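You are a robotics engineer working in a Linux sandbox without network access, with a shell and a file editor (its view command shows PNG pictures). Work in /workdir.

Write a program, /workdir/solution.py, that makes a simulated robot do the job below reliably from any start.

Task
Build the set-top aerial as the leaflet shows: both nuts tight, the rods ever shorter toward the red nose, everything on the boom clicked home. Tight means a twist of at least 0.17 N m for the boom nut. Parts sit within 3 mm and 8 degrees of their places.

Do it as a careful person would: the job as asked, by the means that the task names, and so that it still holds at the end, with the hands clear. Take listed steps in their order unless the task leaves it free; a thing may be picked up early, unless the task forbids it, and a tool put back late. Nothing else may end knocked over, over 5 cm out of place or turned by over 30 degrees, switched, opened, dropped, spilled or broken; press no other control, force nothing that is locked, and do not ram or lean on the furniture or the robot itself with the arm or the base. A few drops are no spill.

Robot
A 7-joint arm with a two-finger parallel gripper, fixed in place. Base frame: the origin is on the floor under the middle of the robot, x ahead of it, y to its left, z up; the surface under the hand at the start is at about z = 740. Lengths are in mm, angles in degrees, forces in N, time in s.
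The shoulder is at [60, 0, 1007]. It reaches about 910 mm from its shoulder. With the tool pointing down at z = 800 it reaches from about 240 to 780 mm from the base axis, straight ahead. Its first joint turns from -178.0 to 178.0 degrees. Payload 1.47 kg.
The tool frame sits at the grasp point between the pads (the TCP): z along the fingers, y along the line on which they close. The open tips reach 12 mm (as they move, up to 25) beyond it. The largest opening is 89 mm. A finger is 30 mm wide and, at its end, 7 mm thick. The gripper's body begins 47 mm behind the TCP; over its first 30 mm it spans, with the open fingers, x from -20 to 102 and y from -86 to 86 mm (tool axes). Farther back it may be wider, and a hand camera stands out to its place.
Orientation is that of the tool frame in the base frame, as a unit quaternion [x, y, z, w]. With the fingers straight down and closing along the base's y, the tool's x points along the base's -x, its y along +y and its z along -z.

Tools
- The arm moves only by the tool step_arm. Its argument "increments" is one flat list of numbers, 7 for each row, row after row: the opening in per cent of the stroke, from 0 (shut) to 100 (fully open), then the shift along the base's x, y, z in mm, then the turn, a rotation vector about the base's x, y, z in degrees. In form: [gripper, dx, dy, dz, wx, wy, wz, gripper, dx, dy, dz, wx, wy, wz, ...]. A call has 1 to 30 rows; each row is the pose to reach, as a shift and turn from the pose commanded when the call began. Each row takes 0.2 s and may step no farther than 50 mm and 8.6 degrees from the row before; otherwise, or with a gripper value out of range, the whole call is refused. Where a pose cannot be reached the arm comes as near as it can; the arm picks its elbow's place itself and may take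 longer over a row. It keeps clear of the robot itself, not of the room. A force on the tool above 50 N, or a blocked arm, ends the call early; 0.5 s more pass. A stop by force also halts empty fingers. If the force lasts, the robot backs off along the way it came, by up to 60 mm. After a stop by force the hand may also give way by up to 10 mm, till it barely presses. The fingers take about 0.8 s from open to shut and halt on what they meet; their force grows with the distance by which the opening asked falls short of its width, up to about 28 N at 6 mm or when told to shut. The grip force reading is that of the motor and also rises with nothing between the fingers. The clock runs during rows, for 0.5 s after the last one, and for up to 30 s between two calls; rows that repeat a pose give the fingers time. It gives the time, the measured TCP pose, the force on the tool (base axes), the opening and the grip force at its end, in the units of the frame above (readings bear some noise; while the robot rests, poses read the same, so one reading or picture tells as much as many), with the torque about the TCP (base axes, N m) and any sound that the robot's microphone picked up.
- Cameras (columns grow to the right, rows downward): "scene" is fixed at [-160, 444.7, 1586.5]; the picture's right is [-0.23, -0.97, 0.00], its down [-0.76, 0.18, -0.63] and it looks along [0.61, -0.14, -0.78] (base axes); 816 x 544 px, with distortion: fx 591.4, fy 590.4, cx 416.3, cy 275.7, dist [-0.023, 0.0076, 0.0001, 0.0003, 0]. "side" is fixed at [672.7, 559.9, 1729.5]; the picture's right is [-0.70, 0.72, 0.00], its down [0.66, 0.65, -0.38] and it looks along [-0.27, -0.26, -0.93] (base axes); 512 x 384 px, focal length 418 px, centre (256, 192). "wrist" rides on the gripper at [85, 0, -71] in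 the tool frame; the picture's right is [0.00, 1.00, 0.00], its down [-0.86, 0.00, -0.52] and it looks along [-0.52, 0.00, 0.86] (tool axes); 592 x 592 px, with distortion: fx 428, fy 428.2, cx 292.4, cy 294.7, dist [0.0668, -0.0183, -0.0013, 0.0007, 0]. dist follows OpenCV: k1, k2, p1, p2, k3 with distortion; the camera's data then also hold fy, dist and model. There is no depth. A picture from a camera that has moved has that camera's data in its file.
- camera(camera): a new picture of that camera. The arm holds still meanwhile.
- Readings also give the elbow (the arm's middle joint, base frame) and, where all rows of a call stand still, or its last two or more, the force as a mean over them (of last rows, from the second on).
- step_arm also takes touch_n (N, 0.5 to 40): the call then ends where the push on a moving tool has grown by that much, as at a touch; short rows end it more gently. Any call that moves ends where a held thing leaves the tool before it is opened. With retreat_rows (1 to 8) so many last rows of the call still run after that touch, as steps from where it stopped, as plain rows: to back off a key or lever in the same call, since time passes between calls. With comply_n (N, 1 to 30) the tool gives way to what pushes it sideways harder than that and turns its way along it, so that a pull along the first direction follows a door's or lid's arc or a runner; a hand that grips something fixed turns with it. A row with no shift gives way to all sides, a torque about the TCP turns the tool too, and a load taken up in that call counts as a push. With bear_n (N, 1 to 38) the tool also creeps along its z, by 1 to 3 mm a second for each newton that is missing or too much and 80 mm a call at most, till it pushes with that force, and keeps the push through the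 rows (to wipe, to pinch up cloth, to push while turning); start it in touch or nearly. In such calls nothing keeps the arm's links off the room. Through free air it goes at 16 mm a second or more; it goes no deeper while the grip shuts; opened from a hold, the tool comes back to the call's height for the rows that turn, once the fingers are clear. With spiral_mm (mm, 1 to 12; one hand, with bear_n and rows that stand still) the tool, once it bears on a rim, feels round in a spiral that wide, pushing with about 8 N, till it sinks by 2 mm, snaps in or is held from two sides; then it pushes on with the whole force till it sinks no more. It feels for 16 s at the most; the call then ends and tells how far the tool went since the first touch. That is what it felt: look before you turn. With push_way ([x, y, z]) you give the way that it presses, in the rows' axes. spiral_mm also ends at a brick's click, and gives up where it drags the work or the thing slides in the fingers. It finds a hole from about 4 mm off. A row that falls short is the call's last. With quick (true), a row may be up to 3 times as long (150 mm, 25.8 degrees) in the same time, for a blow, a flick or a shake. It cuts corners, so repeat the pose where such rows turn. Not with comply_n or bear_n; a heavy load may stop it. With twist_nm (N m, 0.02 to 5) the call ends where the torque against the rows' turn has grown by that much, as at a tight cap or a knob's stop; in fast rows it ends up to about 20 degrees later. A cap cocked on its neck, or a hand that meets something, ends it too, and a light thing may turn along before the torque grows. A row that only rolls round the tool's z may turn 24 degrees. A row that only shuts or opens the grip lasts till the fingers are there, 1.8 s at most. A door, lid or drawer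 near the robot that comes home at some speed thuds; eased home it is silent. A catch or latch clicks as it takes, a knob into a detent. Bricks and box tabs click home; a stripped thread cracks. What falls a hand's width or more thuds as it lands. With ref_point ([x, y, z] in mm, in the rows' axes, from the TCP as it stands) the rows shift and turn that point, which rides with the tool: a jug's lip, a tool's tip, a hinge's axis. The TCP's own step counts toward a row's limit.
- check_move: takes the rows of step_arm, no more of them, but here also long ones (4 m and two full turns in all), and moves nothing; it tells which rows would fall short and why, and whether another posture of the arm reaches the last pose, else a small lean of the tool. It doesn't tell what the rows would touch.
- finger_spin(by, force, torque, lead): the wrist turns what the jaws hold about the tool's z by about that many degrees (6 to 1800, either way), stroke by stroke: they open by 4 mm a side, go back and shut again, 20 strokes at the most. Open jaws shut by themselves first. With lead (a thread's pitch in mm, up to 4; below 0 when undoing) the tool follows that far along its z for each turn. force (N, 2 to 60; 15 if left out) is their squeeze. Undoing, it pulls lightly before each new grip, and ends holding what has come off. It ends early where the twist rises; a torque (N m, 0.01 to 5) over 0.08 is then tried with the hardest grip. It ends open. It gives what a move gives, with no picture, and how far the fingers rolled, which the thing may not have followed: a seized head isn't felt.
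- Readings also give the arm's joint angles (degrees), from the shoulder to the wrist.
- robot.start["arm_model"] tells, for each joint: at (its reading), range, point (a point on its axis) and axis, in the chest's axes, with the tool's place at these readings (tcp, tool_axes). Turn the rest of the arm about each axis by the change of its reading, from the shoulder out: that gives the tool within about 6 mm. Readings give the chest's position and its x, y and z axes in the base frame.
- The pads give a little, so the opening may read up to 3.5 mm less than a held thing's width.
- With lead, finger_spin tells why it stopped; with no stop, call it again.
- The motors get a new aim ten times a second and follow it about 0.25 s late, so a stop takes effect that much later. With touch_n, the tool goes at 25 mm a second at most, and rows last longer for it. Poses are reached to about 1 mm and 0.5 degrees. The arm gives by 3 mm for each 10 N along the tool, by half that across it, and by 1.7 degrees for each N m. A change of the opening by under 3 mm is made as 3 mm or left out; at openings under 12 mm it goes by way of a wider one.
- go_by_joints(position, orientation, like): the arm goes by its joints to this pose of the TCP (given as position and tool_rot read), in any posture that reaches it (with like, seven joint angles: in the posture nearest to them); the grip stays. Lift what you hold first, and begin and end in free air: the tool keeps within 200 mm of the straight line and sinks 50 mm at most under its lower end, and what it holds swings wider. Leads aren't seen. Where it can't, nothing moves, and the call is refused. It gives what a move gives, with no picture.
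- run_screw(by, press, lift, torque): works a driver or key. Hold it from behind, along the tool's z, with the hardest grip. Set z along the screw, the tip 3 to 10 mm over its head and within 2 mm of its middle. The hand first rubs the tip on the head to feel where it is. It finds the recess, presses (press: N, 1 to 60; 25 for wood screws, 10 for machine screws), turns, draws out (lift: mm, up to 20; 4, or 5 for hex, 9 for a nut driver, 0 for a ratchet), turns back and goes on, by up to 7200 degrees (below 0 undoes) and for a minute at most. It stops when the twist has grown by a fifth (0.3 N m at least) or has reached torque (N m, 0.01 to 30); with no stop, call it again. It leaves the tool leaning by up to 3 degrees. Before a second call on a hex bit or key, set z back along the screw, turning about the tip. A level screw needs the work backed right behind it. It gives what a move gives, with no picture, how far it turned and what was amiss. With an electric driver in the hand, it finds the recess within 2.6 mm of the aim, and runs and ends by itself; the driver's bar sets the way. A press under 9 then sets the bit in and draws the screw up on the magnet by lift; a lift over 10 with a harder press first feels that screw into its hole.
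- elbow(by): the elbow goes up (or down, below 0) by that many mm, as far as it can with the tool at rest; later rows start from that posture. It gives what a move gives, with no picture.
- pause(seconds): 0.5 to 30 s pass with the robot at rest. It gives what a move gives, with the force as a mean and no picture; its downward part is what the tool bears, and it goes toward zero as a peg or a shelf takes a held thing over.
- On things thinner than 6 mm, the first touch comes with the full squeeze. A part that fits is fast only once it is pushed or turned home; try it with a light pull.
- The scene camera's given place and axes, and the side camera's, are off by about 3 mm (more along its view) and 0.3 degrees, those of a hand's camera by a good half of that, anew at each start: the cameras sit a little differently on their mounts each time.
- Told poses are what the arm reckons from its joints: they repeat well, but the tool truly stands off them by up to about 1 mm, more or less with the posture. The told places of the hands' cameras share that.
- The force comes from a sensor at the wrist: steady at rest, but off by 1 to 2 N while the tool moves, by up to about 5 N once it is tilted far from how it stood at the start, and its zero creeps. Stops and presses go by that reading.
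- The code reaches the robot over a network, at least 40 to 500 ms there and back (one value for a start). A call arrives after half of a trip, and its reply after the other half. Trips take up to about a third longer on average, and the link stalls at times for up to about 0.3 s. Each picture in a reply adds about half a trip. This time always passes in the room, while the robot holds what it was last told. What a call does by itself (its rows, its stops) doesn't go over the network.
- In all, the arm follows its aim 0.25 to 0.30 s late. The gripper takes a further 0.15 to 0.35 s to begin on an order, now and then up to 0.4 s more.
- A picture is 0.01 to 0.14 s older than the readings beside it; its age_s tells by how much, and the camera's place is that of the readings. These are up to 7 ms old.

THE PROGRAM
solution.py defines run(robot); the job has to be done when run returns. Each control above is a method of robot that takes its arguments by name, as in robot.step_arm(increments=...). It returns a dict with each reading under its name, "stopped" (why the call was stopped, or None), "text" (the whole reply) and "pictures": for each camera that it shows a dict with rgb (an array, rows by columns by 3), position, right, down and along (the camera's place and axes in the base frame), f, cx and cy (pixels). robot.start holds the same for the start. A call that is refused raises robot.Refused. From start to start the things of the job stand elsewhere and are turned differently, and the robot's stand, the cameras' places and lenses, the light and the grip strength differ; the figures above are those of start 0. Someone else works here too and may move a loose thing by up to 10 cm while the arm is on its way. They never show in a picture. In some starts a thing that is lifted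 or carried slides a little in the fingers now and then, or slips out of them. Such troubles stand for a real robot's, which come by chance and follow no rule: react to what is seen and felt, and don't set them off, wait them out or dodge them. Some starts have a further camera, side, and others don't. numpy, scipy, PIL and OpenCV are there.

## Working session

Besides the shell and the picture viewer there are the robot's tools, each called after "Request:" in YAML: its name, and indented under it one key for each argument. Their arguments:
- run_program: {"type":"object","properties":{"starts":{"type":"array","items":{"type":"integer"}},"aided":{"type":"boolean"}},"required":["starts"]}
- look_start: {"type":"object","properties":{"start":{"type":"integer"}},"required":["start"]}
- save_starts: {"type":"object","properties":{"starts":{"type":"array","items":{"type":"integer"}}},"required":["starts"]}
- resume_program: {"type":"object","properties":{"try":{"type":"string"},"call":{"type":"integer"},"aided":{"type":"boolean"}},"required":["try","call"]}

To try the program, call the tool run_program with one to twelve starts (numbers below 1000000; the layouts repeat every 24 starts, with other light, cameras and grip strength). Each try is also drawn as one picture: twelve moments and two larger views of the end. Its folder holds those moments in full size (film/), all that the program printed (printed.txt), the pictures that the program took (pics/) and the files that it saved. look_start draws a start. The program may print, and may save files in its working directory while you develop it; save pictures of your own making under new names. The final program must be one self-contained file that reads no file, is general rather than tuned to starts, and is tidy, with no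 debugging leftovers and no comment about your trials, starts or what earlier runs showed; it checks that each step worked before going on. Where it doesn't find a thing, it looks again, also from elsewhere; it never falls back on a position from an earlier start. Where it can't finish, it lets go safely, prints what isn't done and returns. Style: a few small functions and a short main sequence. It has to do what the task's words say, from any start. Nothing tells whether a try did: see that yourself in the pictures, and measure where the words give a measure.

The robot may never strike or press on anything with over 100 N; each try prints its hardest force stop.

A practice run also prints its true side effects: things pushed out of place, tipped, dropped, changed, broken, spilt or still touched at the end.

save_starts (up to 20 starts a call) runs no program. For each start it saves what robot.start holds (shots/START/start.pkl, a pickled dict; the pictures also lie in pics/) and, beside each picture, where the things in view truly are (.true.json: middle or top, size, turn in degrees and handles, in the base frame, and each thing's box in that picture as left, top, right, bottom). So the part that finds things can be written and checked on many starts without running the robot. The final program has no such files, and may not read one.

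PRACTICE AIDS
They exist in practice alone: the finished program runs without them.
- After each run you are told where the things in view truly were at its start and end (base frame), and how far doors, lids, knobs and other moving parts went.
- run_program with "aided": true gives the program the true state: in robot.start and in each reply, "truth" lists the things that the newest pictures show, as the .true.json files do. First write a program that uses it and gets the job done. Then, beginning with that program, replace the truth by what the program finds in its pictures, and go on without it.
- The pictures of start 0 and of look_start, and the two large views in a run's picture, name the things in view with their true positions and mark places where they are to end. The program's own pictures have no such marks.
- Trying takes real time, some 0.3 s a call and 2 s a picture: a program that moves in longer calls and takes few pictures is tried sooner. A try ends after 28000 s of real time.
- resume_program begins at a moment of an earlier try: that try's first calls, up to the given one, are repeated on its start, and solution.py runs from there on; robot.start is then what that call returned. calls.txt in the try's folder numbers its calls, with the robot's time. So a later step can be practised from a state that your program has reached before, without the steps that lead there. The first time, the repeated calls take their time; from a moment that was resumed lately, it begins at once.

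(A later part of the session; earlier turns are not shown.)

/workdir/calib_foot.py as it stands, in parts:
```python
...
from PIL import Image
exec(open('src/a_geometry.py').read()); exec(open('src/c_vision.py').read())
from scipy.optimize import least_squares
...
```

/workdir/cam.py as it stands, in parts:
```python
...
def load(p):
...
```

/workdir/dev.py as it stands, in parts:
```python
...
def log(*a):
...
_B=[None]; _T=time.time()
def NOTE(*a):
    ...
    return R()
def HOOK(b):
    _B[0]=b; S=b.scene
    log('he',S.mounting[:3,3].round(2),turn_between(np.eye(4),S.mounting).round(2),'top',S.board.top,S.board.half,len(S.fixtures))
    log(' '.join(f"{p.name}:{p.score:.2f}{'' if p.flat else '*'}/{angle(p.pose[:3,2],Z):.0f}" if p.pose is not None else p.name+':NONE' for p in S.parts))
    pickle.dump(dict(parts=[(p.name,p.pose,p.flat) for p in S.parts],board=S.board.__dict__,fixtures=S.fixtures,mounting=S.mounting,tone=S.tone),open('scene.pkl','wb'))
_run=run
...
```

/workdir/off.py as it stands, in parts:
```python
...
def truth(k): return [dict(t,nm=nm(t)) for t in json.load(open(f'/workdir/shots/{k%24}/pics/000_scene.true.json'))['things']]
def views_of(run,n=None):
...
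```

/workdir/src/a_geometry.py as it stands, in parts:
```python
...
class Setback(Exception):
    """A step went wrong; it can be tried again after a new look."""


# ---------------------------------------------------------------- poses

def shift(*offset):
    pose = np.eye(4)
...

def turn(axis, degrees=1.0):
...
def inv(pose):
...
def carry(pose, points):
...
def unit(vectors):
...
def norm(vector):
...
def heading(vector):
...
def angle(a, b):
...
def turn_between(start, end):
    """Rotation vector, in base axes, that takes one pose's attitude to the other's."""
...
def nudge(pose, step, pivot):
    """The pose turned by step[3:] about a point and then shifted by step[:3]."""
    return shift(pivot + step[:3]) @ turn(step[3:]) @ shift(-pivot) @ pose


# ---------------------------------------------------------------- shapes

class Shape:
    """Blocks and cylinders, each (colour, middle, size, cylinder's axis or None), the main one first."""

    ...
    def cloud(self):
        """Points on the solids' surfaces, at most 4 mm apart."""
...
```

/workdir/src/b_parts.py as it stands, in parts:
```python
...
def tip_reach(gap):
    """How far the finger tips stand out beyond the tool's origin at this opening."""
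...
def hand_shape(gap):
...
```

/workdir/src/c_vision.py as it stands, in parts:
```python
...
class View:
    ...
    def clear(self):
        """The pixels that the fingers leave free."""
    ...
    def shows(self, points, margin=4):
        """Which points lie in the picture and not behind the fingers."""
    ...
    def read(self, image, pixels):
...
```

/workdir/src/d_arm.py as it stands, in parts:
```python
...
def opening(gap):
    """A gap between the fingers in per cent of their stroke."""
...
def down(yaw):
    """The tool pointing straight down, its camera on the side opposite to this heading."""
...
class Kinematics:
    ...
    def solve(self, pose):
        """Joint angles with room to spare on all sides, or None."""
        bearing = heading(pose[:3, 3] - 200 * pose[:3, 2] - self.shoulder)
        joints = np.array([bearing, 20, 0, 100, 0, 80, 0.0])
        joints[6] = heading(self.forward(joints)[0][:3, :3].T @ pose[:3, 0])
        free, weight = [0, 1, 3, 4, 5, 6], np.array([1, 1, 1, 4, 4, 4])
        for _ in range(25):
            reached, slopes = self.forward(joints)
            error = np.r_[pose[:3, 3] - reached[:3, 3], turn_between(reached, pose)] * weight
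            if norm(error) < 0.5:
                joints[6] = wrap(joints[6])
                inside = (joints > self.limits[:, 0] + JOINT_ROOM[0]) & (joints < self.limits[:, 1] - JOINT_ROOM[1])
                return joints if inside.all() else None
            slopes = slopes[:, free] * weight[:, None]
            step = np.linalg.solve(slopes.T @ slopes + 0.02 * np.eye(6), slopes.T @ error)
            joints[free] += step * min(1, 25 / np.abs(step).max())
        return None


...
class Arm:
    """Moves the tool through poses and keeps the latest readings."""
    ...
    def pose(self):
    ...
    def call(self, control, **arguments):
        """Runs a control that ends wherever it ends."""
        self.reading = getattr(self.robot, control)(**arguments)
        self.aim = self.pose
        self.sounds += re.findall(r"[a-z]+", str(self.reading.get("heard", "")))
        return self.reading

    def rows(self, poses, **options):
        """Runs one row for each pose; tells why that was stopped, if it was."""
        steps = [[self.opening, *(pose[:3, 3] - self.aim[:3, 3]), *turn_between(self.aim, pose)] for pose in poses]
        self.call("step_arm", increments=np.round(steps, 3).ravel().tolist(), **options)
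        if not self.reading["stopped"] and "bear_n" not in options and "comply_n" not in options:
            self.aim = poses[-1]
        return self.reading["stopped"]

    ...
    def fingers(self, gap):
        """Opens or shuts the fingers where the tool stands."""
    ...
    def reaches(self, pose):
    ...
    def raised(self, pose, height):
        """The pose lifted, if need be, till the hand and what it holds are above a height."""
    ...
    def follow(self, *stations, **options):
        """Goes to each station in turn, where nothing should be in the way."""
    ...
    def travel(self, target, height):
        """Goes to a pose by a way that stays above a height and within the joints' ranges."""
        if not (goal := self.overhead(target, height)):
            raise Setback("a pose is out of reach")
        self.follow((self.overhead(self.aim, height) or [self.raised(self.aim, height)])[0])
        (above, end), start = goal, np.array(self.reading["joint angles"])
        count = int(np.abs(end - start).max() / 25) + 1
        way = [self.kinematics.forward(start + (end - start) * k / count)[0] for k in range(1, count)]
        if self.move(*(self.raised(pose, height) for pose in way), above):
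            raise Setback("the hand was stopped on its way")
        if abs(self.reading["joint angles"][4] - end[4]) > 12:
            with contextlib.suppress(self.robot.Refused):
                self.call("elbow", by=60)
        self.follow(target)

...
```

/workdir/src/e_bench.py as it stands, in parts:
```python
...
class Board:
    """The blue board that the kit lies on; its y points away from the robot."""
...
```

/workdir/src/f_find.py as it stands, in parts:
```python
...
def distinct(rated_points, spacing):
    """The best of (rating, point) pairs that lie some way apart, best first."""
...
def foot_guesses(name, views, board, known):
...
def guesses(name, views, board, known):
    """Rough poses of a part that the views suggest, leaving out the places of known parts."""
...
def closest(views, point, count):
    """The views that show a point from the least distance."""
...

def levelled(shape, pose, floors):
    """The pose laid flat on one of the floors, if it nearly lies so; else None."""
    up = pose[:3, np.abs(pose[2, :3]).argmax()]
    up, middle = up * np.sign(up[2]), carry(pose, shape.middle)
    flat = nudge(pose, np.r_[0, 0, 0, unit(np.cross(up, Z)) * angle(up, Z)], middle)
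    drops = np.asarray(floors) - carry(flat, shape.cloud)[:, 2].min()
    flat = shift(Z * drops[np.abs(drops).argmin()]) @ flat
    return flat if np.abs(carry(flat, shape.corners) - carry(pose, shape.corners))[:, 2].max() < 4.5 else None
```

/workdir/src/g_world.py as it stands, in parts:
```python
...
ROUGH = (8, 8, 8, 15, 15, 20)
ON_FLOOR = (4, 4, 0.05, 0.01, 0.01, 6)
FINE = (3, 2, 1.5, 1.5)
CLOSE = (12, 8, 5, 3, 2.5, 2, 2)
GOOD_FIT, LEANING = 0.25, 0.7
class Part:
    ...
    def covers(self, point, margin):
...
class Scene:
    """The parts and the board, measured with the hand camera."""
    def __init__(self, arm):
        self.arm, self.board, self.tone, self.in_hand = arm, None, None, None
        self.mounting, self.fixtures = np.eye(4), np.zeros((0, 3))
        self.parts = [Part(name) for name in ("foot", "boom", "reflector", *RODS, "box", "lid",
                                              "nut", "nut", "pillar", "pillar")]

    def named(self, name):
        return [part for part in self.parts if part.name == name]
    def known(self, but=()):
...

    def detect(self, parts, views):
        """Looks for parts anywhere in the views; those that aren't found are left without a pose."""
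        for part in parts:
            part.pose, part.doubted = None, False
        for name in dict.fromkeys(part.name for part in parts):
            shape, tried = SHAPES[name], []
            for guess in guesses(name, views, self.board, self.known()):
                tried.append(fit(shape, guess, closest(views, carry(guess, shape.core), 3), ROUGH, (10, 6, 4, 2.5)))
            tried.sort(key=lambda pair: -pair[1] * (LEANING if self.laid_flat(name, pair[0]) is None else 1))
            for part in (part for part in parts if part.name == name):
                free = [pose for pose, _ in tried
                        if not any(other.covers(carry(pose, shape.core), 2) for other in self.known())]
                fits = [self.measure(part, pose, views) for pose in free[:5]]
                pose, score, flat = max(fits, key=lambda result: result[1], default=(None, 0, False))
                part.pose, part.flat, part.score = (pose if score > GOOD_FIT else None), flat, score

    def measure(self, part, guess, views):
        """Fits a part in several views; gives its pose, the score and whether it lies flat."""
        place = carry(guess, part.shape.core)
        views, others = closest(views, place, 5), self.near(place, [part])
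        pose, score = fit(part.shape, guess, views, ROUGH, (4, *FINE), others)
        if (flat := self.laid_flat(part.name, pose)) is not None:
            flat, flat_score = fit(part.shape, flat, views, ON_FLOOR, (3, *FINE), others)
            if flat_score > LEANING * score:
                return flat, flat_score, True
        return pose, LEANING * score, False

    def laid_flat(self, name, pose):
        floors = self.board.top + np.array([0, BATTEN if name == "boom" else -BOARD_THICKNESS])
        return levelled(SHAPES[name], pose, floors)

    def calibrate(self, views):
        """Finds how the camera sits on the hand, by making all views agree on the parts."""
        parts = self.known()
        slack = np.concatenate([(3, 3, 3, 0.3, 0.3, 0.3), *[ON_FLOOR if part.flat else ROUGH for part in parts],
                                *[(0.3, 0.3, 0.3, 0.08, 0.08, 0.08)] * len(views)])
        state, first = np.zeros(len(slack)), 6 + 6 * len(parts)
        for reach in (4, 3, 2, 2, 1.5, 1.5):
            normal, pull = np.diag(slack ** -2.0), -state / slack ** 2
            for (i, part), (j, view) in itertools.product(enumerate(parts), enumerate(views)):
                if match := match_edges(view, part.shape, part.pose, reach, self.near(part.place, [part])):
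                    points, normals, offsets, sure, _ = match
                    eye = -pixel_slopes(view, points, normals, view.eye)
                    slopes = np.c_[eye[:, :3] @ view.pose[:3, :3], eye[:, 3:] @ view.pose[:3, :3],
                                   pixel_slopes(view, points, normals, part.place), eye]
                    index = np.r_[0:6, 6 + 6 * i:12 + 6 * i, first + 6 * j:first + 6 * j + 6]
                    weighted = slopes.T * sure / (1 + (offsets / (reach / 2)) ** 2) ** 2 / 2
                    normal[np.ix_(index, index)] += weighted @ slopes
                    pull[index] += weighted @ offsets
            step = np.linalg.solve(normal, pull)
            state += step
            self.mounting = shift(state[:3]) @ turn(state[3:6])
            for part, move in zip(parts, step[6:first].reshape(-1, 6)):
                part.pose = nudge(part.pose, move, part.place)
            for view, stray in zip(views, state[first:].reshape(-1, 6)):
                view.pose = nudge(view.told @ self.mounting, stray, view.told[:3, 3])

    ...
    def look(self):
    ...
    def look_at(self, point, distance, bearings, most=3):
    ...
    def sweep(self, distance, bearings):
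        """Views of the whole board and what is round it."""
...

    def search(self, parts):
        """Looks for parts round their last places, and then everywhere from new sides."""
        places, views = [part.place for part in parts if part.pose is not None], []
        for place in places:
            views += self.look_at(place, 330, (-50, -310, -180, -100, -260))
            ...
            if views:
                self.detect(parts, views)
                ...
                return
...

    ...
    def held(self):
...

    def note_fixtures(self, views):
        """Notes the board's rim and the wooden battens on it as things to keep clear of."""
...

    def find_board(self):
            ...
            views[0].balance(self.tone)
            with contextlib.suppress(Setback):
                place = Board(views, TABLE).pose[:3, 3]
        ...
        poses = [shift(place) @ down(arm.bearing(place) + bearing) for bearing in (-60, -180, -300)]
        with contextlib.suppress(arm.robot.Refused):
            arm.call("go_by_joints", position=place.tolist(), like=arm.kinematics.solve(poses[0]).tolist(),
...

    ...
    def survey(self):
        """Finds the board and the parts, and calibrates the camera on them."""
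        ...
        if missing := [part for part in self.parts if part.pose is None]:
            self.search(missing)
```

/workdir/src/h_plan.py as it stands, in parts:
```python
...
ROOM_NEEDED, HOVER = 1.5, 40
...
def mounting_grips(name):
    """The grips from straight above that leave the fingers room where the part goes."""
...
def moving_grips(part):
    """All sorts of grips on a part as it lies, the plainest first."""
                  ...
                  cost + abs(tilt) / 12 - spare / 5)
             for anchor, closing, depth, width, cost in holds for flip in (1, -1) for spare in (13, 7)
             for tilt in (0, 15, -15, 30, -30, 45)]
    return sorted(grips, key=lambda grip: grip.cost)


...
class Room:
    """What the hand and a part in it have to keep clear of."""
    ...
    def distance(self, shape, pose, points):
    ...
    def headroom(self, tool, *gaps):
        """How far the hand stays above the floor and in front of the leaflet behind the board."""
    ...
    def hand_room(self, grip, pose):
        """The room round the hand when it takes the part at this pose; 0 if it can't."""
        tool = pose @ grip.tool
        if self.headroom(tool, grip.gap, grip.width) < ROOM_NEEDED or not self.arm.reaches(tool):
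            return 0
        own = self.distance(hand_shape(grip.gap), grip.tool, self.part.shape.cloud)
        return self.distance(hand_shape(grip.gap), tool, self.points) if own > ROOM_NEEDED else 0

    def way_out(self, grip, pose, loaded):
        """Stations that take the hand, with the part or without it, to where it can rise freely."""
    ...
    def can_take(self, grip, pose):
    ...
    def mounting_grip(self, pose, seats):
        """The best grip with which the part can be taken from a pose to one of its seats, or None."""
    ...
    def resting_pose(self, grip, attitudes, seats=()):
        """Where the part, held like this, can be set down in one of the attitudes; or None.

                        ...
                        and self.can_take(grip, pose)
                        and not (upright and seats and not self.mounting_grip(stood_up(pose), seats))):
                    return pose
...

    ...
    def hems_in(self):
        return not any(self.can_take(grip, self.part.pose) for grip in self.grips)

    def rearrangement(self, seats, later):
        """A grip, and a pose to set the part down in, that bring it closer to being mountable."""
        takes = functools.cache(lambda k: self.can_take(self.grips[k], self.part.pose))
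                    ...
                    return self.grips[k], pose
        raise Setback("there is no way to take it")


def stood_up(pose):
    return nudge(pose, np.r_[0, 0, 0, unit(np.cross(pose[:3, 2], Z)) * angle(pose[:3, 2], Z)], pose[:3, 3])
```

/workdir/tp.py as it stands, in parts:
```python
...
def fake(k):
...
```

View /workdir/v/p.png

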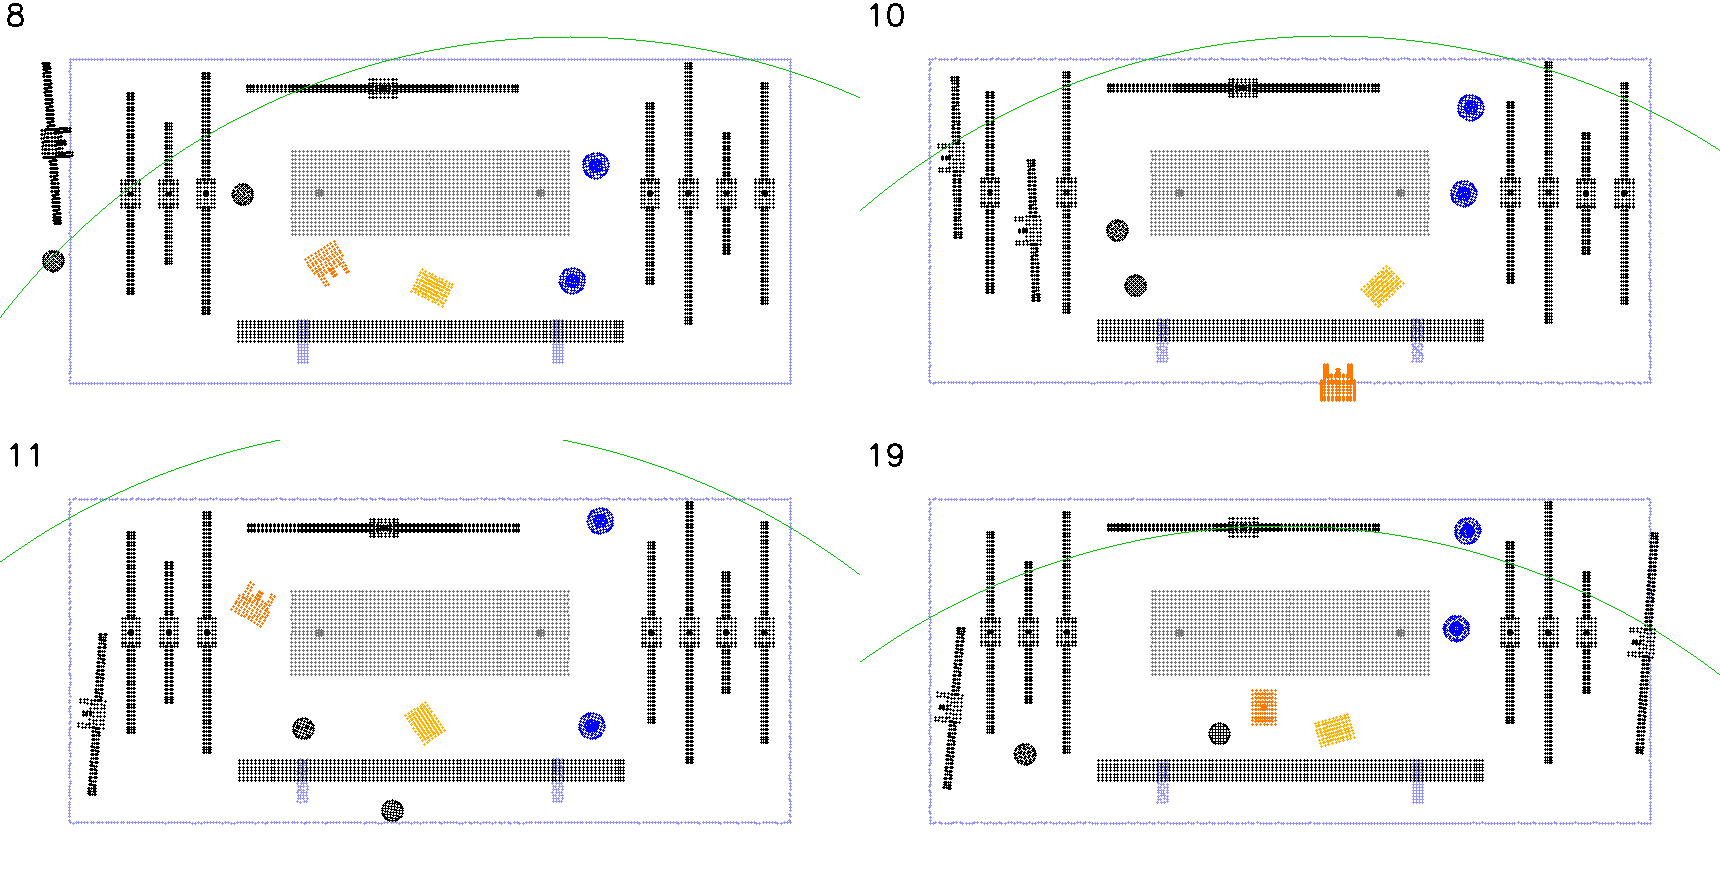

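```bash
cd /workdir; export OPENBLAS_NUM_THREADS=1; cat > t4.py <<'E'
import sys; a=sys.argv[1:]; sys.argv=sys.argv[:1]+a
exec(open('tp.py').read())
S=fake(8); p=S.named('rod 160')[0]
for q in S.parts:
    if q.name in('pillar','rod 200','rod 240','rod 180'): q.pose=None
print(p.cloud[:,2].min(), carry(p.pose,[(0,0,17.7),(0,70,17.7),(0,-70,17.7)]).round(), [t for t in truth(8) if t['nm']=='rod 160'])
R=Room(S,p); c=collections.Counter()
for g in moving_grips(p):
    t=p.pose@g.tool
    k=('head' if R.headroom(t,g.gap,g.width)<1.5 else 'reach' if not S.arm.reaches(t) else 'room' if R.hand_room(g,p.pose)<1.5 else 'out0' if not R.way_out(g,p.pose,False) else 'out1' if not R.way_out(g,p.pose,True) else 'ok')
    c[k]+=1
print(c)
E
python3 t4.py; python3 t4.py -m
```

```text
739.9782760950666 [[126. 800. 751.]
 [ 80. 747. 751.]
 [172. 853. 751.]] [{'name': 'aerial rod', 'centre': [130.0, 797.0, 753.0], 'size': [18.0, 160.0, 25.0], 'yaw': 139.0, 'tilt': 114, 'foot_top_z': [740.0, 767.0], 'box': [204, 366, 269, 408], 'nm': 'rod 160'}]
Counter({'head': 2742, 'reach': 459, 'room': 15})
739.9782760950666 [[134. 794. 751.]
 [ 88. 741. 751.]
 [180. 847. 751.]] [{'name': 'aerial rod', 'centre': [130.0, 797.0, 753.0], 'size': [18.0, 160.0, 25.0], 'yaw': 139.0, 'tilt': 114, 'foot_top_z': [740.0, 767.0], 'box': [204, 366, 269, 408], 'nm': 'rod 160'}]
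Counter({'head': 3114, 'reach': 102})
```

```bash
cd /workdir; export OPENBLAS_NUM_THREADS=1; cat > t5.py <<'E'
exec(open('off.py').read())
import os
run='runs/012_start32'
st=pickle.load(open('shots/8/start.pkl','rb'))
class R: start=st
S=Scene(Arm(R))
if not os.path.exists('v/s32.pkl'):
    vs=views_of(run); S.board=Board(vs,748); S.detect(S.parts,vs); S.calibrate(vs); S.detect(S.parts,vs); S.note_fixtures(vs)
    pickle.dump((S.board.__dict__,[p.pose for p in S.parts],S.fixtures),open('v/s32.pkl','wb'))
b,ps,S.fixtures=pickle.load(open('v/s32.pkl','rb')); S.board=Board.__new__(Board); S.board.__dict__=b
for p,q in zip(S.parts,ps): p.pose=q
p=S.named('rod 160')[0]
for q in S.parts:
    if q.name in('pillar','rod 200','rod 240','rod 180'): q.pose=None
print(S.board.half,p.cloud[:,2].min(), carry(inv(S.board.pose)@p.pose,[(0,0,17.7),(0,70,17.7),(0,-70,17.7),(0,0,0)]).round(),angle(p.pose[:3,2],Z))
Rm=Room(S,p); c=collections.Counter(); best=[]
for g in moving_grips(p):
    t=p.pose@g.tool; h=Rm.headroom(t,g.gap,g.width)
    if h>-2 and S.arm.reaches(t):
        best.append((round(min(h,Rm.distance(hand_shape(g.gap),t,Rm.points),Rm.distance(hand_shape(g.gap),g.tool,p.shape.cloud)),1),round(h,1),round(angle(t[:3,2],-Z)),g.gap,g.tool[:3,3].round()))
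for b in sorted(best,key=lambda b:-b[0])[:8]: print(b)
E
python3 t5.py
```

```text
[358.50311279 162.28100586] 737.522389123635 [[-378.   69.  748.]
 [-383.  139.  748.]
 [-373.   -1.  748.]
 [-362.   70.  756.]] 114.0791882838186
(np.float64(1.1), np.float64(1.2), 15, 13.8, array([ 19., -52.,   9.]))
(np.float64(1.1), np.float64(1.2), 15, 13.8, array([ 19., -52.,   9.]))
(np.float64(1.1), np.float64(2.7), 15, 13.8, array([ 21., -52.,   8.]))
(np.float64(1.1), np.float64(2.7), 15, 13.8, array([ 21., -52.,   8.]))
(np.float64(0.4), np.float64(0.4), 18, 13.8, array([ 19., -52.,   5.]))
(np.float64(0.4), np.float64(0.4), 18, 13.8, array([ 19., -52.,   5.]))
(np.float64(0.3), np.float64(0.8), 20, 13.8, array([ 17., -46.,   1.]))
(np.float64(0.3), np.float64(0.3), 18, 13.8, array([ 19., -40.,   5.]))
```

```bash
cd /workdir; cat > ed.py <<'E'
def sub(f,a,b):
    f='/workdir/src/'+f; s=open(f).read(); assert s.count(a)==1,(f,s.count(a),a); open(f,'w').write(s.replace(a,b))
def between(f,a,b,new):
    f='/workdir/src/'+f; s=open(f).read(); i=s.index(a); j=s.index(b,i) if b else len(s); open(f,'w').write(s[:i]+new+s[j:])
E
python3 - <<'E'
from ed import *
sub('a_geometry.py','''it can be tried again after a new look."""
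''','''it can be tried again after a new look."""


class GiveUp(Exception):
    """The job cannot be finished."""
''')
sub('d_arm.py',"""        self.reading = getattr(self.robot, control)(**arguments)
""","""        try:
            self.reading = getattr(self.robot, control)(**arguments)
        except self.robot.Refused as refusal:
            raise Setback(f"{control} was refused") from refusal
""")
sub('d_arm.py',"contextlib.suppress(self.robot.Refused)","contextlib.suppress(Setback)")
sub('g_world.py',"contextlib.suppress(arm.robot.Refused)","contextlib.suppress(Setback)")
between('g_world.py',"    def detect(self","    def calibrate(",'''    def detect(self, parts, views):
        """Looks for parts anywhere in the views; those that aren't found are left without a pose."""
        for part in parts:
            part.pose, part.doubted = None, False
        for name in dict.fromkeys(part.name for part in parts):
            shape, tried = SHAPES[name], []
            for guess in guesses(name, views, self.board, self.known()):
                tried.append(fit(shape, guess, closest(views, carry(guess, shape.core), 3), ROUGH, (10, 6, 4, 2.5)))
            tried.sort(key=lambda pair: -pair[1] * (LEANING if self.laid_flat(name, pair[0]) is None else 1))
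            for part in (part for part in parts if part.name == name):
                free = [pose for pose, _ in tried
                        if not any(other.covers(carry(pose, shape.core), 2) for other in self.known())]
                fits = [self.measure(part, pose, views) for pose in free[:5]]
                pose, score, flat = max(fits, key=lambda result: result[1], default=(None, 0, False))
                part.pose, part.flat = (pose if score > GOOD_FIT else None), flat
                NOTE("detect", name, round(score, 2), flat, WHERE(self, part))

    def floors(self, name):
        return self.board.top + np.array([0, -BOARD_THICKNESS, *[BATTEN] * (name == "boom")])

    def laid_flat(self, name, pose):
        return levelled(SHAPES[name], pose, self.floors(name))

    def measure(self, part, guess, views):
        """Fits a part in several views; gives its pose, the score and whether it lies flat."""
        place = carry(guess, part.shape.core)
        views, others = closest(views, place, 5), self.near(place, [part])
        pose, score = fit(part.shape, guess, views, ROUGH, (4, *FINE), others)
        if (flat := self.laid_flat(part.name, pose)) is not None:
            flat, flat_score = fit(part.shape, flat, views, ON_FLOOR, (3, *FINE), others)
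            if flat_score > LEANING * score:
                return flat, flat_score, True
        grounded = dropped(part.shape, pose, self.floors(part.name))
        return (grounded if abs(grounded[2, 3] - pose[2, 3]) < 3.5 else pose), LEANING * score, False

''')
between('g_world.py',"    def search(self","    def note_fixtures(",'''    def strayed(self, views, but):
        """Measures anew the loose parts that the views show; gives those that have left their places."""
        for part in self.known(but):
            if not part.mounted and sum(view.shows(part.place[None], 25)[0] for view in views) > 1:
                pose, score, flat = self.measure(part, part.pose, views)
                if score < 1.5 * GOOD_FIT:
                    NOTE("strayed", part.name, round(score, 2))
                    yield part
                else:
                    part.pose, part.flat = pose, flat

    def search(self, parts):
        """Looks for parts round their last places, and then everywhere from new sides."""
        places = [part.place for part in parts if part.pose is not None]
        views = [view for place in distinct([(0, place) for place in places], 60)
                 for view in self.look_at(place, 330, (-50, -310, -180, -100, -260))]
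        parts = [*parts, *self.strayed(views, parts)]
        for distance, bearings in ((400, (-45, -315)), (340, (-110, -250)), (460, (-25, -180, -335)), (0, ())):
            if views:
                self.detect(parts, views)
            if not (parts := [part for part in parts if part.pose is None]) or not bearings:
                return
            views += self.sweep(distance, bearings)

    def find_aerial(self):
        """Looks for the foot where it has been shifted to; what is mounted goes with it."""
        foot = self.foot
        views = self.look_at(foot.place, 400, (-50, -310, -180, -100, -260))
        tried = [foot.pose, *foot_guesses("foot", views, self.board, ())]
        pose, score = max((fit(foot.shape, guess, views, (15, 15, *ON_FLOOR[2:]), (24, 16, *CLOSE)) for guess in tried),
                          key=lambda result: result[1])
        NOTE("aerial", round(score, 2), (pose - foot.pose)[:3, 3].round(1))
        if score > GOOD_FIT:
            self.move(foot, pose @ turn(Z, 180 * (pose[:3, 0] @ foot.pose[:3, 0] < 0)))
        for part in self.parts:
            part.doubted &= not part.mounted

    def move(self, part, pose):
        """Notes a part's new pose; the rest of the aerial goes with a mounted part."""
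        change = pose @ inv(part.pose)
        for other in self.known():
            if other is part or (part.mounted and other.mounted):
                other.pose = change @ other.pose

    def sight(self, part, view, slack):
        """Fits a part to one close view; it is doubted if it doesn't show near its place."""
        others = self.near(part.place, [part]) + [other for other in self.parts if other is self.in_hand]
        pose, score = fit(part.shape, part.pose, [view], slack, CLOSE, others)
        NOTE("sight", part.name, round(score, 2), (carry(pose, part.shape.core) - part.place).round(2), turn_between(part.pose, pose).round(2))
        if score < GOOD_FIT or norm(carry(pose, part.shape.core) - part.place) > 6:
            part.doubted = True
            raise Setback(f"the {part.name} is not where it should be")
        return pose

    def refresh(self, part, view):
        self.move(part, self.sight(part, view, ON_FLOOR if part.flat else (3, 3, 0.7, 2, 2, 3)))

    def measure_hold(self, hold, view):
        """Where the held part is in the tool's frame; it may have slid in the fingers."""
        tool, shape = view.tool, self.in_hand.shape
        firm, slid = (fit(shape, tool @ hold, [view], slack, reaches, axes=tool) for slack, reaches in (
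            ((1.5, 1, 0.3, 0.1, 0.3, 0.1), CLOSE), ((6, 1, 6, 0.3, 12, 0.3), (24, 16, *CLOSE))))
        apart = np.abs(carry(firm[0], shape.corners) - carry(slid[0], shape.corners)).max()
        pose, score = slid if apart > 2.5 and slid[1] > firm[1] + 0.1 else firm
        NOTE("hold", self.in_hand.name, "slid" if pose is slid[0] else "firm", *((round(r[1], 2), (inv(tool) @ r[0] - hold)[:3, 3].round(2), turn_between(hold, inv(tool) @ r[0]).round(1)) for r in (firm, slid)))
        if score < GOOD_FIT:
            raise Setback("it does not sit in the fingers as it should")
        self.in_hand.pose = pose
        return inv(tool) @ pose

''')
sub('g_world.py','''"nut", "nut", "pillar", "pillar")]
''','''"nut", "nut", "pillar", "pillar")]
        self.foot = self.parts[0]
''')
sub('g_world.py','''            self.search(missing)
''','''            self.search(missing)
        if self.foot.pose is None:
            raise GiveUp("the foot is nowhere to be seen")
        self.foot.pose = self.foot.pose @ turn(Z, 180 * (self.foot.pose[:3, 0] @ self.board.pose[:3, 0] < 0))
''')
between('f_find.py',"def levelled(",None,'''def dropped(shape, pose, floors):
    """The pose moved up or down onto the nearest of the floors."""
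    drops = np.asarray(floors) - carry(pose, shape.cloud)[:, 2].min()
    return shift(Z * drops[np.abs(drops).argmin()]) @ pose


def levelled(shape, pose, floors):
    """The pose laid flat on one of the floors, if it nearly lies so; else None."""
    up = pose[:3, np.abs(pose[2, :3]).argmax()]
    flat = dropped(shape, righted(pose, up * np.sign(up[2]), carry(pose, shape.middle)), floors)
    return flat if np.abs(carry(flat, shape.corners) - carry(pose, shape.corners))[:, 2].max() < 4.5 else None


''')
sub('a_geometry.py','''@ shift(-pivot) @ pose
''','''@ shift(-pivot) @ pose


def righted(pose, up, pivot):
    """The pose turned about a point till this way points straight up."""
    return nudge(pose, np.r_[0, 0, 0, unit(np.cross(up, Z)) * angle(up, Z)], pivot)
''')
between('h_plan.py',"\n\ndef stood_up",None,"\n\n")
sub('h_plan.py',"self.mounting_grip(stood_up(pose), seats)","self.mounting_grip(righted(pose, pose[:3, 2], pose[:3, 3]), seats)")
sub('h_plan.py',"for spare in (13, 7)\n","for spare in (13, 7, 4.5)\n")
sub('h_plan.py',"return not any(self.can_take(grip, self.part.pose) for grip in self.grips)",
"""pose = self.part.pose
        return not any(self.hand_room(grip, pose) > 2 * ROOM_NEEDED and self.can_take(grip, pose) for grip in self.grips)""")
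sub('h_plan.py',"""        if self.headroom(tool, grip.gap, grip.width) < ROOM_NEEDED or not self.arm.reaches(tool):
            return 0
        own = self.distance(hand_shape(grip.gap), grip.tool, self.part.shape.cloud)
        return self.distance(hand_shape(grip.gap), tool, self.points) if own > ROOM_NEEDED else 0
""","""        if (self.headroom(tool, grip.gap, grip.width) < ROOM_NEEDED
                or self.distance(hand_shape(grip.gap), grip.tool, self.part.shape.cloud) < ROOM_NEEDED):
            return 0
        room = self.distance(hand_shape(grip.gap), tool, self.points)
        return room if room > ROOM_NEEDED and self.arm.reaches(tool) else 0
""")
sub('h_plan.py',"""        raise Setback("there is no way to take it")""","""        return None""")
sub('h_plan.py','''that bring it closer to being mountable."""''','''that bring it closer to being mountable; or None."""''')
E
cat > src/i_handle.py <<'E'
# ---------------------------------------------------------------- taking and moving parts

class Handler:
    """Takes parts, sets them down and finds them again."""

    def __init__(self, robot):
        self.arm = Arm(robot)
        self.scene = Scene(self.arm)
        self.grip = self.hold = self.origin = None

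    def locate(self, name):
        """The loose parts of this name, after a new look at whatever is in doubt."""
        scene = self.scene
        if any(part.mounted and part.doubted for part in scene.parts):
            scene.find_aerial()
        if sought := [part for part in scene.parts if part.doubted or (part.name == name and part.pose is None)]:
            scene.search(sought)
        if not (found := [part for part in scene.known() if part.name == name and not part.mounted]):
            raise GiveUp(f"the {name} is nowhere to be seen")
        return found

    def way_out(self, part, grip, pose, loaded):
        straight = shift(Z * 5) @ pose @ grip.tool if loaded else pose @ grip.tool @ shift(0, 0, -HOVER)
        return Room(self.scene, part).way_out(grip, pose, loaded) or [straight, straight]

    def grasp(self, part, grip):
        """Looks at a part from close by and shuts the fingers on it."""
        arm, scene = self.arm, self.scene
        hover, aside = self.way_out(part, grip, part.pose, False)
        arm.opening = opening(grip.gap)
        arm.travel(aside, scene.ceiling)
        try:
            arm.follow(hover, pace=15, touch_n=6)
            scene.refresh(part, scene.look())
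            tool = part.pose @ grip.tool
            arm.follow(tool @ shift(0, 0, 20 - HOVER), pace=12, touch_n=5)
            arm.move(tool, pace=4, touch_n=4)
            if norm(arm.pose[:3, 3] - tool[:3, 3]) > 2:
                raise Setback("the fingers met something")
            arm.fingers(0)
            NOTE("gripped", part.name, arm.gap, grip.width, (arm.pose - tool)[:3, 3].round(1))
            if not -4 < arm.gap - grip.width < 3:
                raise Setback("the fingers missed it")
        except Setback:
            part.doubted = True
            arm.fingers(grip.gap)
            arm.move(hover, aside, pace=20)
            raise
        miss = carry(inv(arm.pose), tool[:3, 3]) * (1, 0, 1)
        self.grip, self.hold, self.origin = grip, shift(miss) @ inv(grip.tool), part.pose
        scene.in_hand, arm.load = part, carry(self.hold, part.shape.corners)

    def take(self, part, grip):
        """Grasps a part and lifts it clear of what is round it."""
        self.grasp(part, grip)
        near, aside = self.way_out(part, grip, part.pose, True)
        self.arm.follow(near, aside, pace=15)
        if self.arm.move(shift(Z * 25) @ aside, pace=5, touch_n=6):
            raise Setback("it did not come away freely")

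    def let_go(self, gap):
        arm, part = self.arm, self.scene.in_hand
        part.pose = arm.pose @ self.hold
        arm.fingers(gap)
        self.scene.in_hand, arm.load = None, np.zeros((0, 3))

    def set_down(self, pose):
        """Lowers the held part till it touches, and draws the hand away."""
        arm, scene, part = self.arm, self.scene, self.scene.in_hand
        grip = self.grip._replace(tool=inv(self.hold))
        tool, (near, aside) = pose @ grip.tool, self.way_out(part, grip, pose, True)
        arm.travel(shift(Z * 30) @ aside, scene.ceiling)
        for station in (aside, near, shift(Z * -1.5) @ tool):
            if arm.move(station, pace=4, touch_n=3):
                break
        NOTE("set down", part.name, (arm.pose - tool)[:3, 3].round(1), arm.reading["stopped"])
        if not self.holds():
            raise Setback("it slipped out of the fingers")
        if arm.pose[2, 3] > tool[2, 3] + 10:
            scene.fixtures = np.r_[scene.fixtures, carry(arm.pose @ self.hold, part.shape.cloud)]
            raise Setback("something is in the way")
        self.let_go(grip.gap)
        flat = scene.laid_flat(part.name, part.pose)
        part.doubted = flat is None or angle(pose[:3, 2], Z) > 3
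        arm.follow(*self.way_out(part, grip, part.pose, False), pace=10)
        part.pose, part.flat = (part.pose if flat is None else flat), flat is not None

    def rearrange(self, part, seats, to_come=()):
        """Moves a part to where it is easier to take, and rights it if it can; tells whether it did."""
        if not (plan := Room(self.scene, part).rearrangement(seats, Room(self.scene, part, to_come))):
            NOTE("no way", part.name, WHERE(self.scene, part))
            return False
        grip, pose = plan
        NOTE("rearrange", part.name, WHERE(self.scene, part), ">", round(angle(pose[:3, 2], Z)), "lean", round(angle((part.pose @ grip.tool)[:3, 2], -Z)), round(angle((pose @ grip.tool)[:3, 2], -Z)), grip[1:3], grip.tool[:3, 3].round(), carry(inv(self.scene.board.pose), pose[:3, 3]).round())
        self.take(part, grip)
        self.set_down(pose)
        return True

    def holds(self):
        return self.arm.gap > self.grip.width - 5

    def free_hand(self):
        """After a setback: notes where a part fell, or puts down the one that is still held."""
        arm, scene, part = self.arm, self.scene, self.scene.in_hand
        for trial in range(4):
            if not scene.in_hand:
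                return
            arm.rows([arm.pose] * 4)
            if not self.holds():
                self.let_go(self.grip.gap)
                part.pose, part.doubted = shift(Z * (scene.board.top - part.place[2])) @ part.pose, True
                return
            attitude = shift(-self.origin[:3, 3]) @ self.origin
            pose = Room(scene, part).resting_pose(self.grip, [attitude]) if trial else self.origin
            with contextlib.suppress(Setback):
                self.set_down(self.origin if pose is None else pose)
        if scene.in_hand:
            raise GiveUp(f"the {part.name} could not be put down")


E
rm src/i_work.py; cat > src/j_build.py <<'E'
# ---------------------------------------------------------------- building

Step = collections.namedtuple("Step", "name base seat entry")
Step.__doc__ = "A part, what it goes on, its place on the foot, and how far above that it meets its guide."
BOOM_SEAT = PLATE_TOP + PILLAR_TOP
NUT_SEAT, SADDLE_SEAT = BOOM_SEAT + BOOM_TOP, BOOM_SEAT + BOOM_TOP - 10.7
STEPS = [
    *(Step("pillar", "foot", (x, 0, PLATE_TOP), STUD_TOP - PLATE_TOP) for x in STUDS),
    Step("boom", "foot", (0, 0, BOOM_SEAT), STUD_TOP - BOOM_SEAT),
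    *(Step("nut", "boom", (x, 0, NUT_SEAT), STUD_TOP - NUT_SEAT) for x in STUDS),
    Step("box", "boom", (SEATS["box"], 0, SADDLE_SEAT), 10.7),
    Step("lid", "box", (SEATS["box"], 0, SADDLE_SEAT + 26.1), 6.6),
    *(Step(name, "boom", (SEATS[name], 0, SADDLE_SEAT), 10.7) for name in ("reflector", *RODS)),
]
SIGHT = 24
THREAD_PITCH, NUT_TORQUE, HARDEST_PUSH = 1.0, 0.35, 32


class Builder(Handler):
    """Mounts parts on the foot."""

    def seats(self, step):
        """The poses that a step's part may have when mounted."""
        yaws = range(0, 360, {"boom": 360, "pillar": 15, "nut": 15}.get(step.name, 180))
        return [self.scene.foot.pose @ shift(step.seat) @ turn(Z, yaw) for yaw in yaws]

    def outlook(self, steps):
        return [carry(self.seats(step)[0], SHAPES[step.name].cloud) for step in steps]

    def make_way(self, step):
        """Moves a loose part that this step would hem in; tells whether there was one."""
        coming, first = self.outlook([step]), STEPS.index(step)
        for k, later in enumerate(STEPS[first:]):
            for part in self.scene.known():
                if (part.name == later.name != step.name and not part.mounted
                        and np.linalg.norm((coming[0] - part.place)[:, :2], axis=1).min() < 70
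                        and Room(self.scene, part, coming).hems_in()
                        and self.rearrange(part, self.seats(later), self.outlook(STEPS[first:first + k]))):
                    return True
        return False

    def handiest(self, step, tools):
        """Which of the tool's poses leaves the wrist the most room; a nut needs it for turning."""
        joints = [self.arm.kinematics.solve(shift(Z * 30) @ tool) for tool in tools]
        return int(np.argmin([999 if q is None else abs(q[6] + 135 * (step.name == "nut")) for q in joints]))

    def line_up(self, step, way):
        """Measures the held part and its base in one picture; gives the tool's pose at the seat."""
        arm, scene = self.arm, self.scene
        for _ in range(3):
            view = scene.look()
            self.hold = scene.measure_hold(self.hold, view)
            scene.refresh(scene.named(step.base)[0], view)
            home = self.seats(step)[way] @ inv(self.hold)
            above = shift(Z * (step.entry + SIGHT)) @ home
            if norm(above[:3, 3] - arm.pose[:3, 3]) < 3 and norm(turn_between(arm.pose, above)) < 1.5:
                break
            arm.follow(above)
        return home

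    def aim_at(self, entry):
        """Goes to a pose, and corrects what the arm misses it by."""
        arm = self.arm
        arm.follow(entry, pace=5, touch_n=4)
        for _ in range(3):
            miss = np.r_[entry[:2, 3] - arm.pose[:2, 3], 0, turn_between(arm.pose, entry)]
            NOTE("miss", miss.round(2))
            if np.abs(carry(arm.pose, arm.load) - carry(entry, arm.load))[:, :2].max() < 0.45:
                break
            arm.rows([nudge(arm.aim, 0.7 * miss, arm.aim[:3, 3])])

    def lower(self, home, slack):
        """Lowers the held part over its guide, feeling round if it meets the rim; tells whether it got there."""
        arm = self.arm
        for trial in range(3):
            arm.move(shift(Z * (home[2, 3] - 3 - arm.aim[2, 3])) @ arm.aim, pace=3, touch_n=3)
            NOTE("lowered", round(arm.pose[2, 3] - home[2, 3], 1), carry(inv(home), arm.pose[:3, 3])[:2].round(2), arm.force)
            if not self.holds():
                raise Setback("it slipped out of the fingers")
            if arm.pose[2, 3] < home[2, 3] + slack:
                return True
            if trial == 1:
                arm.rows([arm.aim] * 5, bear_n=8, spiral_mm=3)
                NOTE("spiral", arm.reading["stopped"], arm.reading.get("the tool went since the first touch"))
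                arm.move(arm.pose)
        return False

    def press_home(self, rest):
        """Presses straight down till the part snaps in; tells whether it is fast."""
        arm = self.arm
        for _ in range(14):
            push = arm.force - rest
            if arm.heard("snap", "click") or push[2] > HARDEST_PUSH:
                break
            arm.rows([shift(0.3 * push[0], 0.3 * push[1], -3) @ arm.aim] * 2)
        NOTE("pressed", arm.sounds, push.round(1), arm.pose[:3, 3])
        arm.move(arm.pose, pace=4)
        return arm.heard("snap", "click") or self.holds_fast(rest)

    def holds_fast(self, rest):
        """Tries the held part with a light pull."""
        arm, start = self.arm, self.arm.pose
        for _ in range(12):
            if (arm.force - rest)[2] < -2.5 or arm.pose[2, 3] > start[2, 3] + 2.5:
                break
            arm.rows([shift(Z) @ arm.aim] * 2)
        fast = (arm.force - rest)[2] < -2.5 and arm.pose[2, 3] < start[2, 3] + 1.5
        NOTE("pull", fast, arm.force - rest, arm.pose[2, 3] - start[2, 3])
        arm.move(start)
        return fast

    def start_thread(self, rest):
        """Turns the nut most of a turn onto its stud; tells whether the thread has caught."""
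        arm, start = self.arm, self.arm.aim
        stud = (arm.pose @ self.hold)[:3, 3]
        arm.move(*(nudge(start, np.r_[0, 0, -1.5 - THREAD_PITCH * degrees / 360, 0, 0, -degrees], stud)
                   for degrees in range(0, 281, 40)), twist_nm=0.25)
        NOTE("thread", arm.reading["stopped"], arm.force, arm.pose[:3, 3] - start[:3, 3])
        arm.move(arm.pose)
        return self.holds_fast(rest)

    def tighten(self, nut):
        """Spins a nut down its stud till the twist rises."""
        arm = self.arm
        for _ in range(5):
            over = shift(nut.pose[:3, 3] + Z * (6 + tip_reach(24))) @ down(heading(-arm.pose[:3, 0]))
            arm.follow(over, pace=4, touch_n=5)
            reading = arm.call("finger_spin", by=900, force=15, torque=NUT_TORQUE, lead=0.1)
            NOTE("spin", reading["fingers rolled"], reading["stopped"], reading["position"], arm.sounds)
            if "twist" in (reading["stopped"] or ""):
                return
        raise Setback("the nut does not get tight")

    def fasten(self, step, home):
        """Takes the held part down to its seat and makes it fast there; tells whether it is."""
        rest = self.arm.force
        self.arm.sounds.clear()
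        if step.name == "nut":
            return self.lower(home, 11) and self.start_thread(rest)
        return self.lower(home, min(4, step.entry / 2)) and (step.base == "foot" or self.press_home(rest))

    def insert(self, step):
        """Brings the held part onto its seat; it backs off and aims anew if the part won't go."""
        arm, height = self.arm, self.scene.ceiling
        way = self.handiest(step, [seat @ inv(self.hold) for seat in self.seats(step)])
        for _ in range(4):
            arm.travel(shift(Z * (step.entry + SIGHT)) @ self.seats(step)[way] @ inv(self.hold), height)
            home = self.line_up(step, way)
            self.aim_at(shift(Z * (step.entry + 3)) @ home)
            if self.fasten(step, home):
                NOTE("home", step.name, carry(inv(home), arm.pose[:3, 3]).round(2))
                return
            if arm.move(shift(Z * (home[2, 3] + step.entry + 10 - arm.aim[2, 3])) @ arm.aim, pace=3, touch_n=7):
                arm.move(arm.pose)
                self.let_go(self.grip.width + 4)
                raise Setback("it is stuck")
        raise Setback("it does not go on")

    def finish(self, step, part):
        """Lets go of a part on its seat, tightens it if it is a nut, and checks that it stays."""
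        arm, scene = self.arm, self.scene
        self.let_go(self.grip.width + (3.5 if step.name in RODS else 7))
        part.pose, part.flat = min(self.seats(step), key=lambda seat: norm(turn_between(seat, part.pose))), True
        if step.name == "nut":
            self.tighten(part)
        arm.follow(shift(Z * HOVER) @ arm.aim, pace=10)
        seen = scene.sight(part, scene.look(), (2, 2, 3, 1, 3, 3))
        NOTE("done", step.name, arm.sounds)
        if arm.heard("pop") or seen[2, 3] > part.pose[2, 3] + 3:
            raise Setback("it has not stayed on its seat")
        part.mounted = True

    def lies_on_seat(self, step, part):
        return any(norm((part.pose - seat)[:2, 3]) < 4 and -4 < (part.pose - seat)[2, 3] < step.entry + 2
                   and norm(turn_between(seat, part.pose)) < 12 for seat in self.seats(step))

    def settle(self, step, part):
        """Fastens a part that already lies on its seat."""
        grips = [grip._replace(gap=grip.width + (3.5 if step.name in RODS else 9)) for grip in mounting_grips(step.name)
                 if not grip.cost]
        self.grasp(part, grips[self.handiest(step, [part.pose @ grip.tool for grip in grips])])
        seat = self.seats(step)[0]
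        if not self.fasten(step, shift(seat[:3, 3] - part.pose[:3, 3]) @ self.arm.pose):
            self.insert(step)

    def advance(self, step, trial):
        """Mounts a step's part, or does something that has to come first; tells whether it is mounted."""
        parts, seats = self.locate(step.name), self.seats(step)
        for part in parts:
            if self.lies_on_seat(step, part):
                self.settle(step, part)
                self.finish(step, part)
                return True
        if self.make_way(step):
            return False
        for part in parts:
            if grip := Room(self.scene, part).mounting_grip(part.pose, seats):
                self.take(part, grip)
                self.insert(step)
                self.finish(step, part)
                return True
        part = parts[trial % len(parts)]
        part.doubted = not self.rearrange(part, seats) or part.doubted
        return False

    def carry_out(self, step):
        """Does one step of the leaflet, with new tries after setbacks."""
        for trial in range(14):
            try:
                if self.advance(step, trial):
                    return
            except Setback as setback:
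                NOTE("SETBACK", step.name, setback, self.arm.reading["stopped"])
                self.free_hand()
        raise GiveUp(f"the {step.name} could not be mounted")

    def withdraw(self):
        """Empties the hand and lifts it clear of everything."""
        arm, scene = self.arm, self.scene
        with contextlib.suppress(Setback, GiveUp):
            self.free_hand()
        with contextlib.suppress(Setback):
            arm.move(arm.raised(arm.aim, scene.ceiling + 60 if scene.board else 0))


def run(robot):
    builder, to_do = Builder(robot), list(STEPS)
    HOOK(builder)
    try:
        builder.scene.survey()
        HOOK(builder)
        while to_do:
            builder.carry_out(to_do[0])
            to_do.pop(0)
        print("The aerial is built.")
    except (Setback, GiveUp) as trouble:
        print(f"Stopped, since {trouble}. Not done: {', '.join(step.name for step in to_do)}.")
    builder.withdraw()
E
python3 - <<'E'
from ed import *
sub('d_arm.py','''    def rows(self''','''    def heard(self, *sounds):
        return any(sound in self.sounds for sound in sounds)

    def rows(self''')
s=open('dev.py').read()
s=s.replace('''    _B[0]=b; S=b.scene
''','''    _B[0]=b; S=b.scene
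    if S.board is None: return
''')
s=s.replace('''    log(' '.join(f"{p.name}:{p.score:.2f}{'' if p.flat else '*'}/{angle(p.pose[:3,2],Z):.0f}" if p.pose is not None else p.name+':NONE' for p in S.parts))
''','')
s=s.replace("def HOOK(b):",'''def WHERE(S,p):
    if p.pose is None: return 'NONE'
    q=carry(inv(S.board.pose),p.place); return f"u{q[0]:.0f} v{q[1]:.0f} z{q[2]-S.board.top:.0f} tilt{angle(p.pose[:3,2],Z):.0f}"
def HOOK(b):''')
open('dev.py','w').write(s)
s=open('off.py').read()
s=s.replace("NAMES=","NOTE=HOOK=lambda *a:None\nWHERE=lambda *a:''\nNAMES=",1); open('off.py','w').write(s)
E
cat > lg.sh <<'E'
#!/bin/bash
# lg.sh RUN [pattern]
for d in /workdir/runs/$1*; do echo "== $d"; sed 's/array//g; s/np.float64//g; s/; the commanded pose.*one//; s/; the commanded pose.*got//; s/the force on the tool changed by as much as was asked/touch/; s/stopped in row/row/; s/  */ /g; s/\[ /[/g' $d/log.txt | grep -E "${2:-.}" | cut -c1-${3:-200}; done
E
chmod +x lg.sh; cat solution.py; OPENBLAS_NUM_THREADS=1 python3 -c "exec(open('off.py').read())"
```

```text
exec(open('/workdir/dev.py').read())
```

Request:
run_program:
  starts: [24]
  aided: true

```text
start 24: the program ran to its end; ended at 1571 s after 719 calls; force stops 0; side effects: none; picture: runs/014_start24/film.png
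truly, at the start (base frame, mm): aerial boom middle [358.0, 275.0, 763.0], turned -45.0 degrees; boom pillar middle [261.0, 426.0, 768.0], turned 43.0 degrees; boom pillar middle [324.0, 404.0, 768.0], turned 44.0 degrees; boom nut middle [642.0, 367.0, 754.0], turned -160.0 degrees; boom nut middle [438.0, 264.0, 754.0], turned -132.0 degrees; aerial rod middle [647.0, 209.0, 760.0], turned -45.0 degrees; aerial rod middle [306.0, 550.0, 760.0], turned -45.0 degrees; aerial rod middle [701.0, 155.0, 760.0], turned -45.0 degrees; aerial rod middle [252.0, 603.0, 760.0], turned -45.0 degrees; aerial rod middle [594.0, 242.0, 757.0], turned -57.0 degrees; aerial rod middle [225.0, 630.0, 760.0], turned -45.0 degrees; aerial rod middle [279.0, 576.0, 760.0], turned -45.0 degrees; aerial rod middle [674.0, 182.0, 760.0], turned -45.0 degrees; twin-rod reflector middle [505.0, 499.0, 779.0], turned 45.0 degrees; terminal box middle [307.0, 493.0, 760.0], turned -138.0 degrees; terminal box lid middle [433.0, 317.0, 755.0], turned -45.0 degrees
truly, at the end (base frame, mm): aerial boom middle [473.0, 398.0, 809.0], turned -45.0 degrees; boom pillar middle [392.0, 477.0, 782.0], turned -31.0 degrees; boom pillar middle [550.0, 321.0, 782.0], turned -6.0 degrees; boom nut middle [550.0, 321.0, 822.0], turned -135.0 degrees; boom nut middle [392.0, 477.0, 822.0], turned -125.0 degrees; aerial rod middle [413.0, 456.0, 817.0], turned 135.0 degrees; aerial rod middle [436.0, 434.0, 818.0], turned 135.0 degrees; aerial rod middle [459.0, 411.0, 818.0], turned -45.0 degrees; aerial rod middle [482.0, 389.0, 819.0], turned 134.0 degrees; aerial rod middle [504.0, 367.0, 817.0], turned -45.0 degrees; aerial rod middle [527.0, 344.0, 818.0], turned 135.0 degrees; aerial rod middle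 [573.0, 299.0, 819.0], turned -47.0 degrees; aerial rod middle [596.0, 277.0, 818.0], turned 135.0 degrees; twin-rod reflector middle [346.0, 522.0, 837.0], turned -44.0 degrees; terminal box middle [369.0, 500.0, 822.0], turned -45.0 degrees; terminal box lid middle [369.0, 500.0, 839.0], turned -45.0 degrees
The aerial is built.
```

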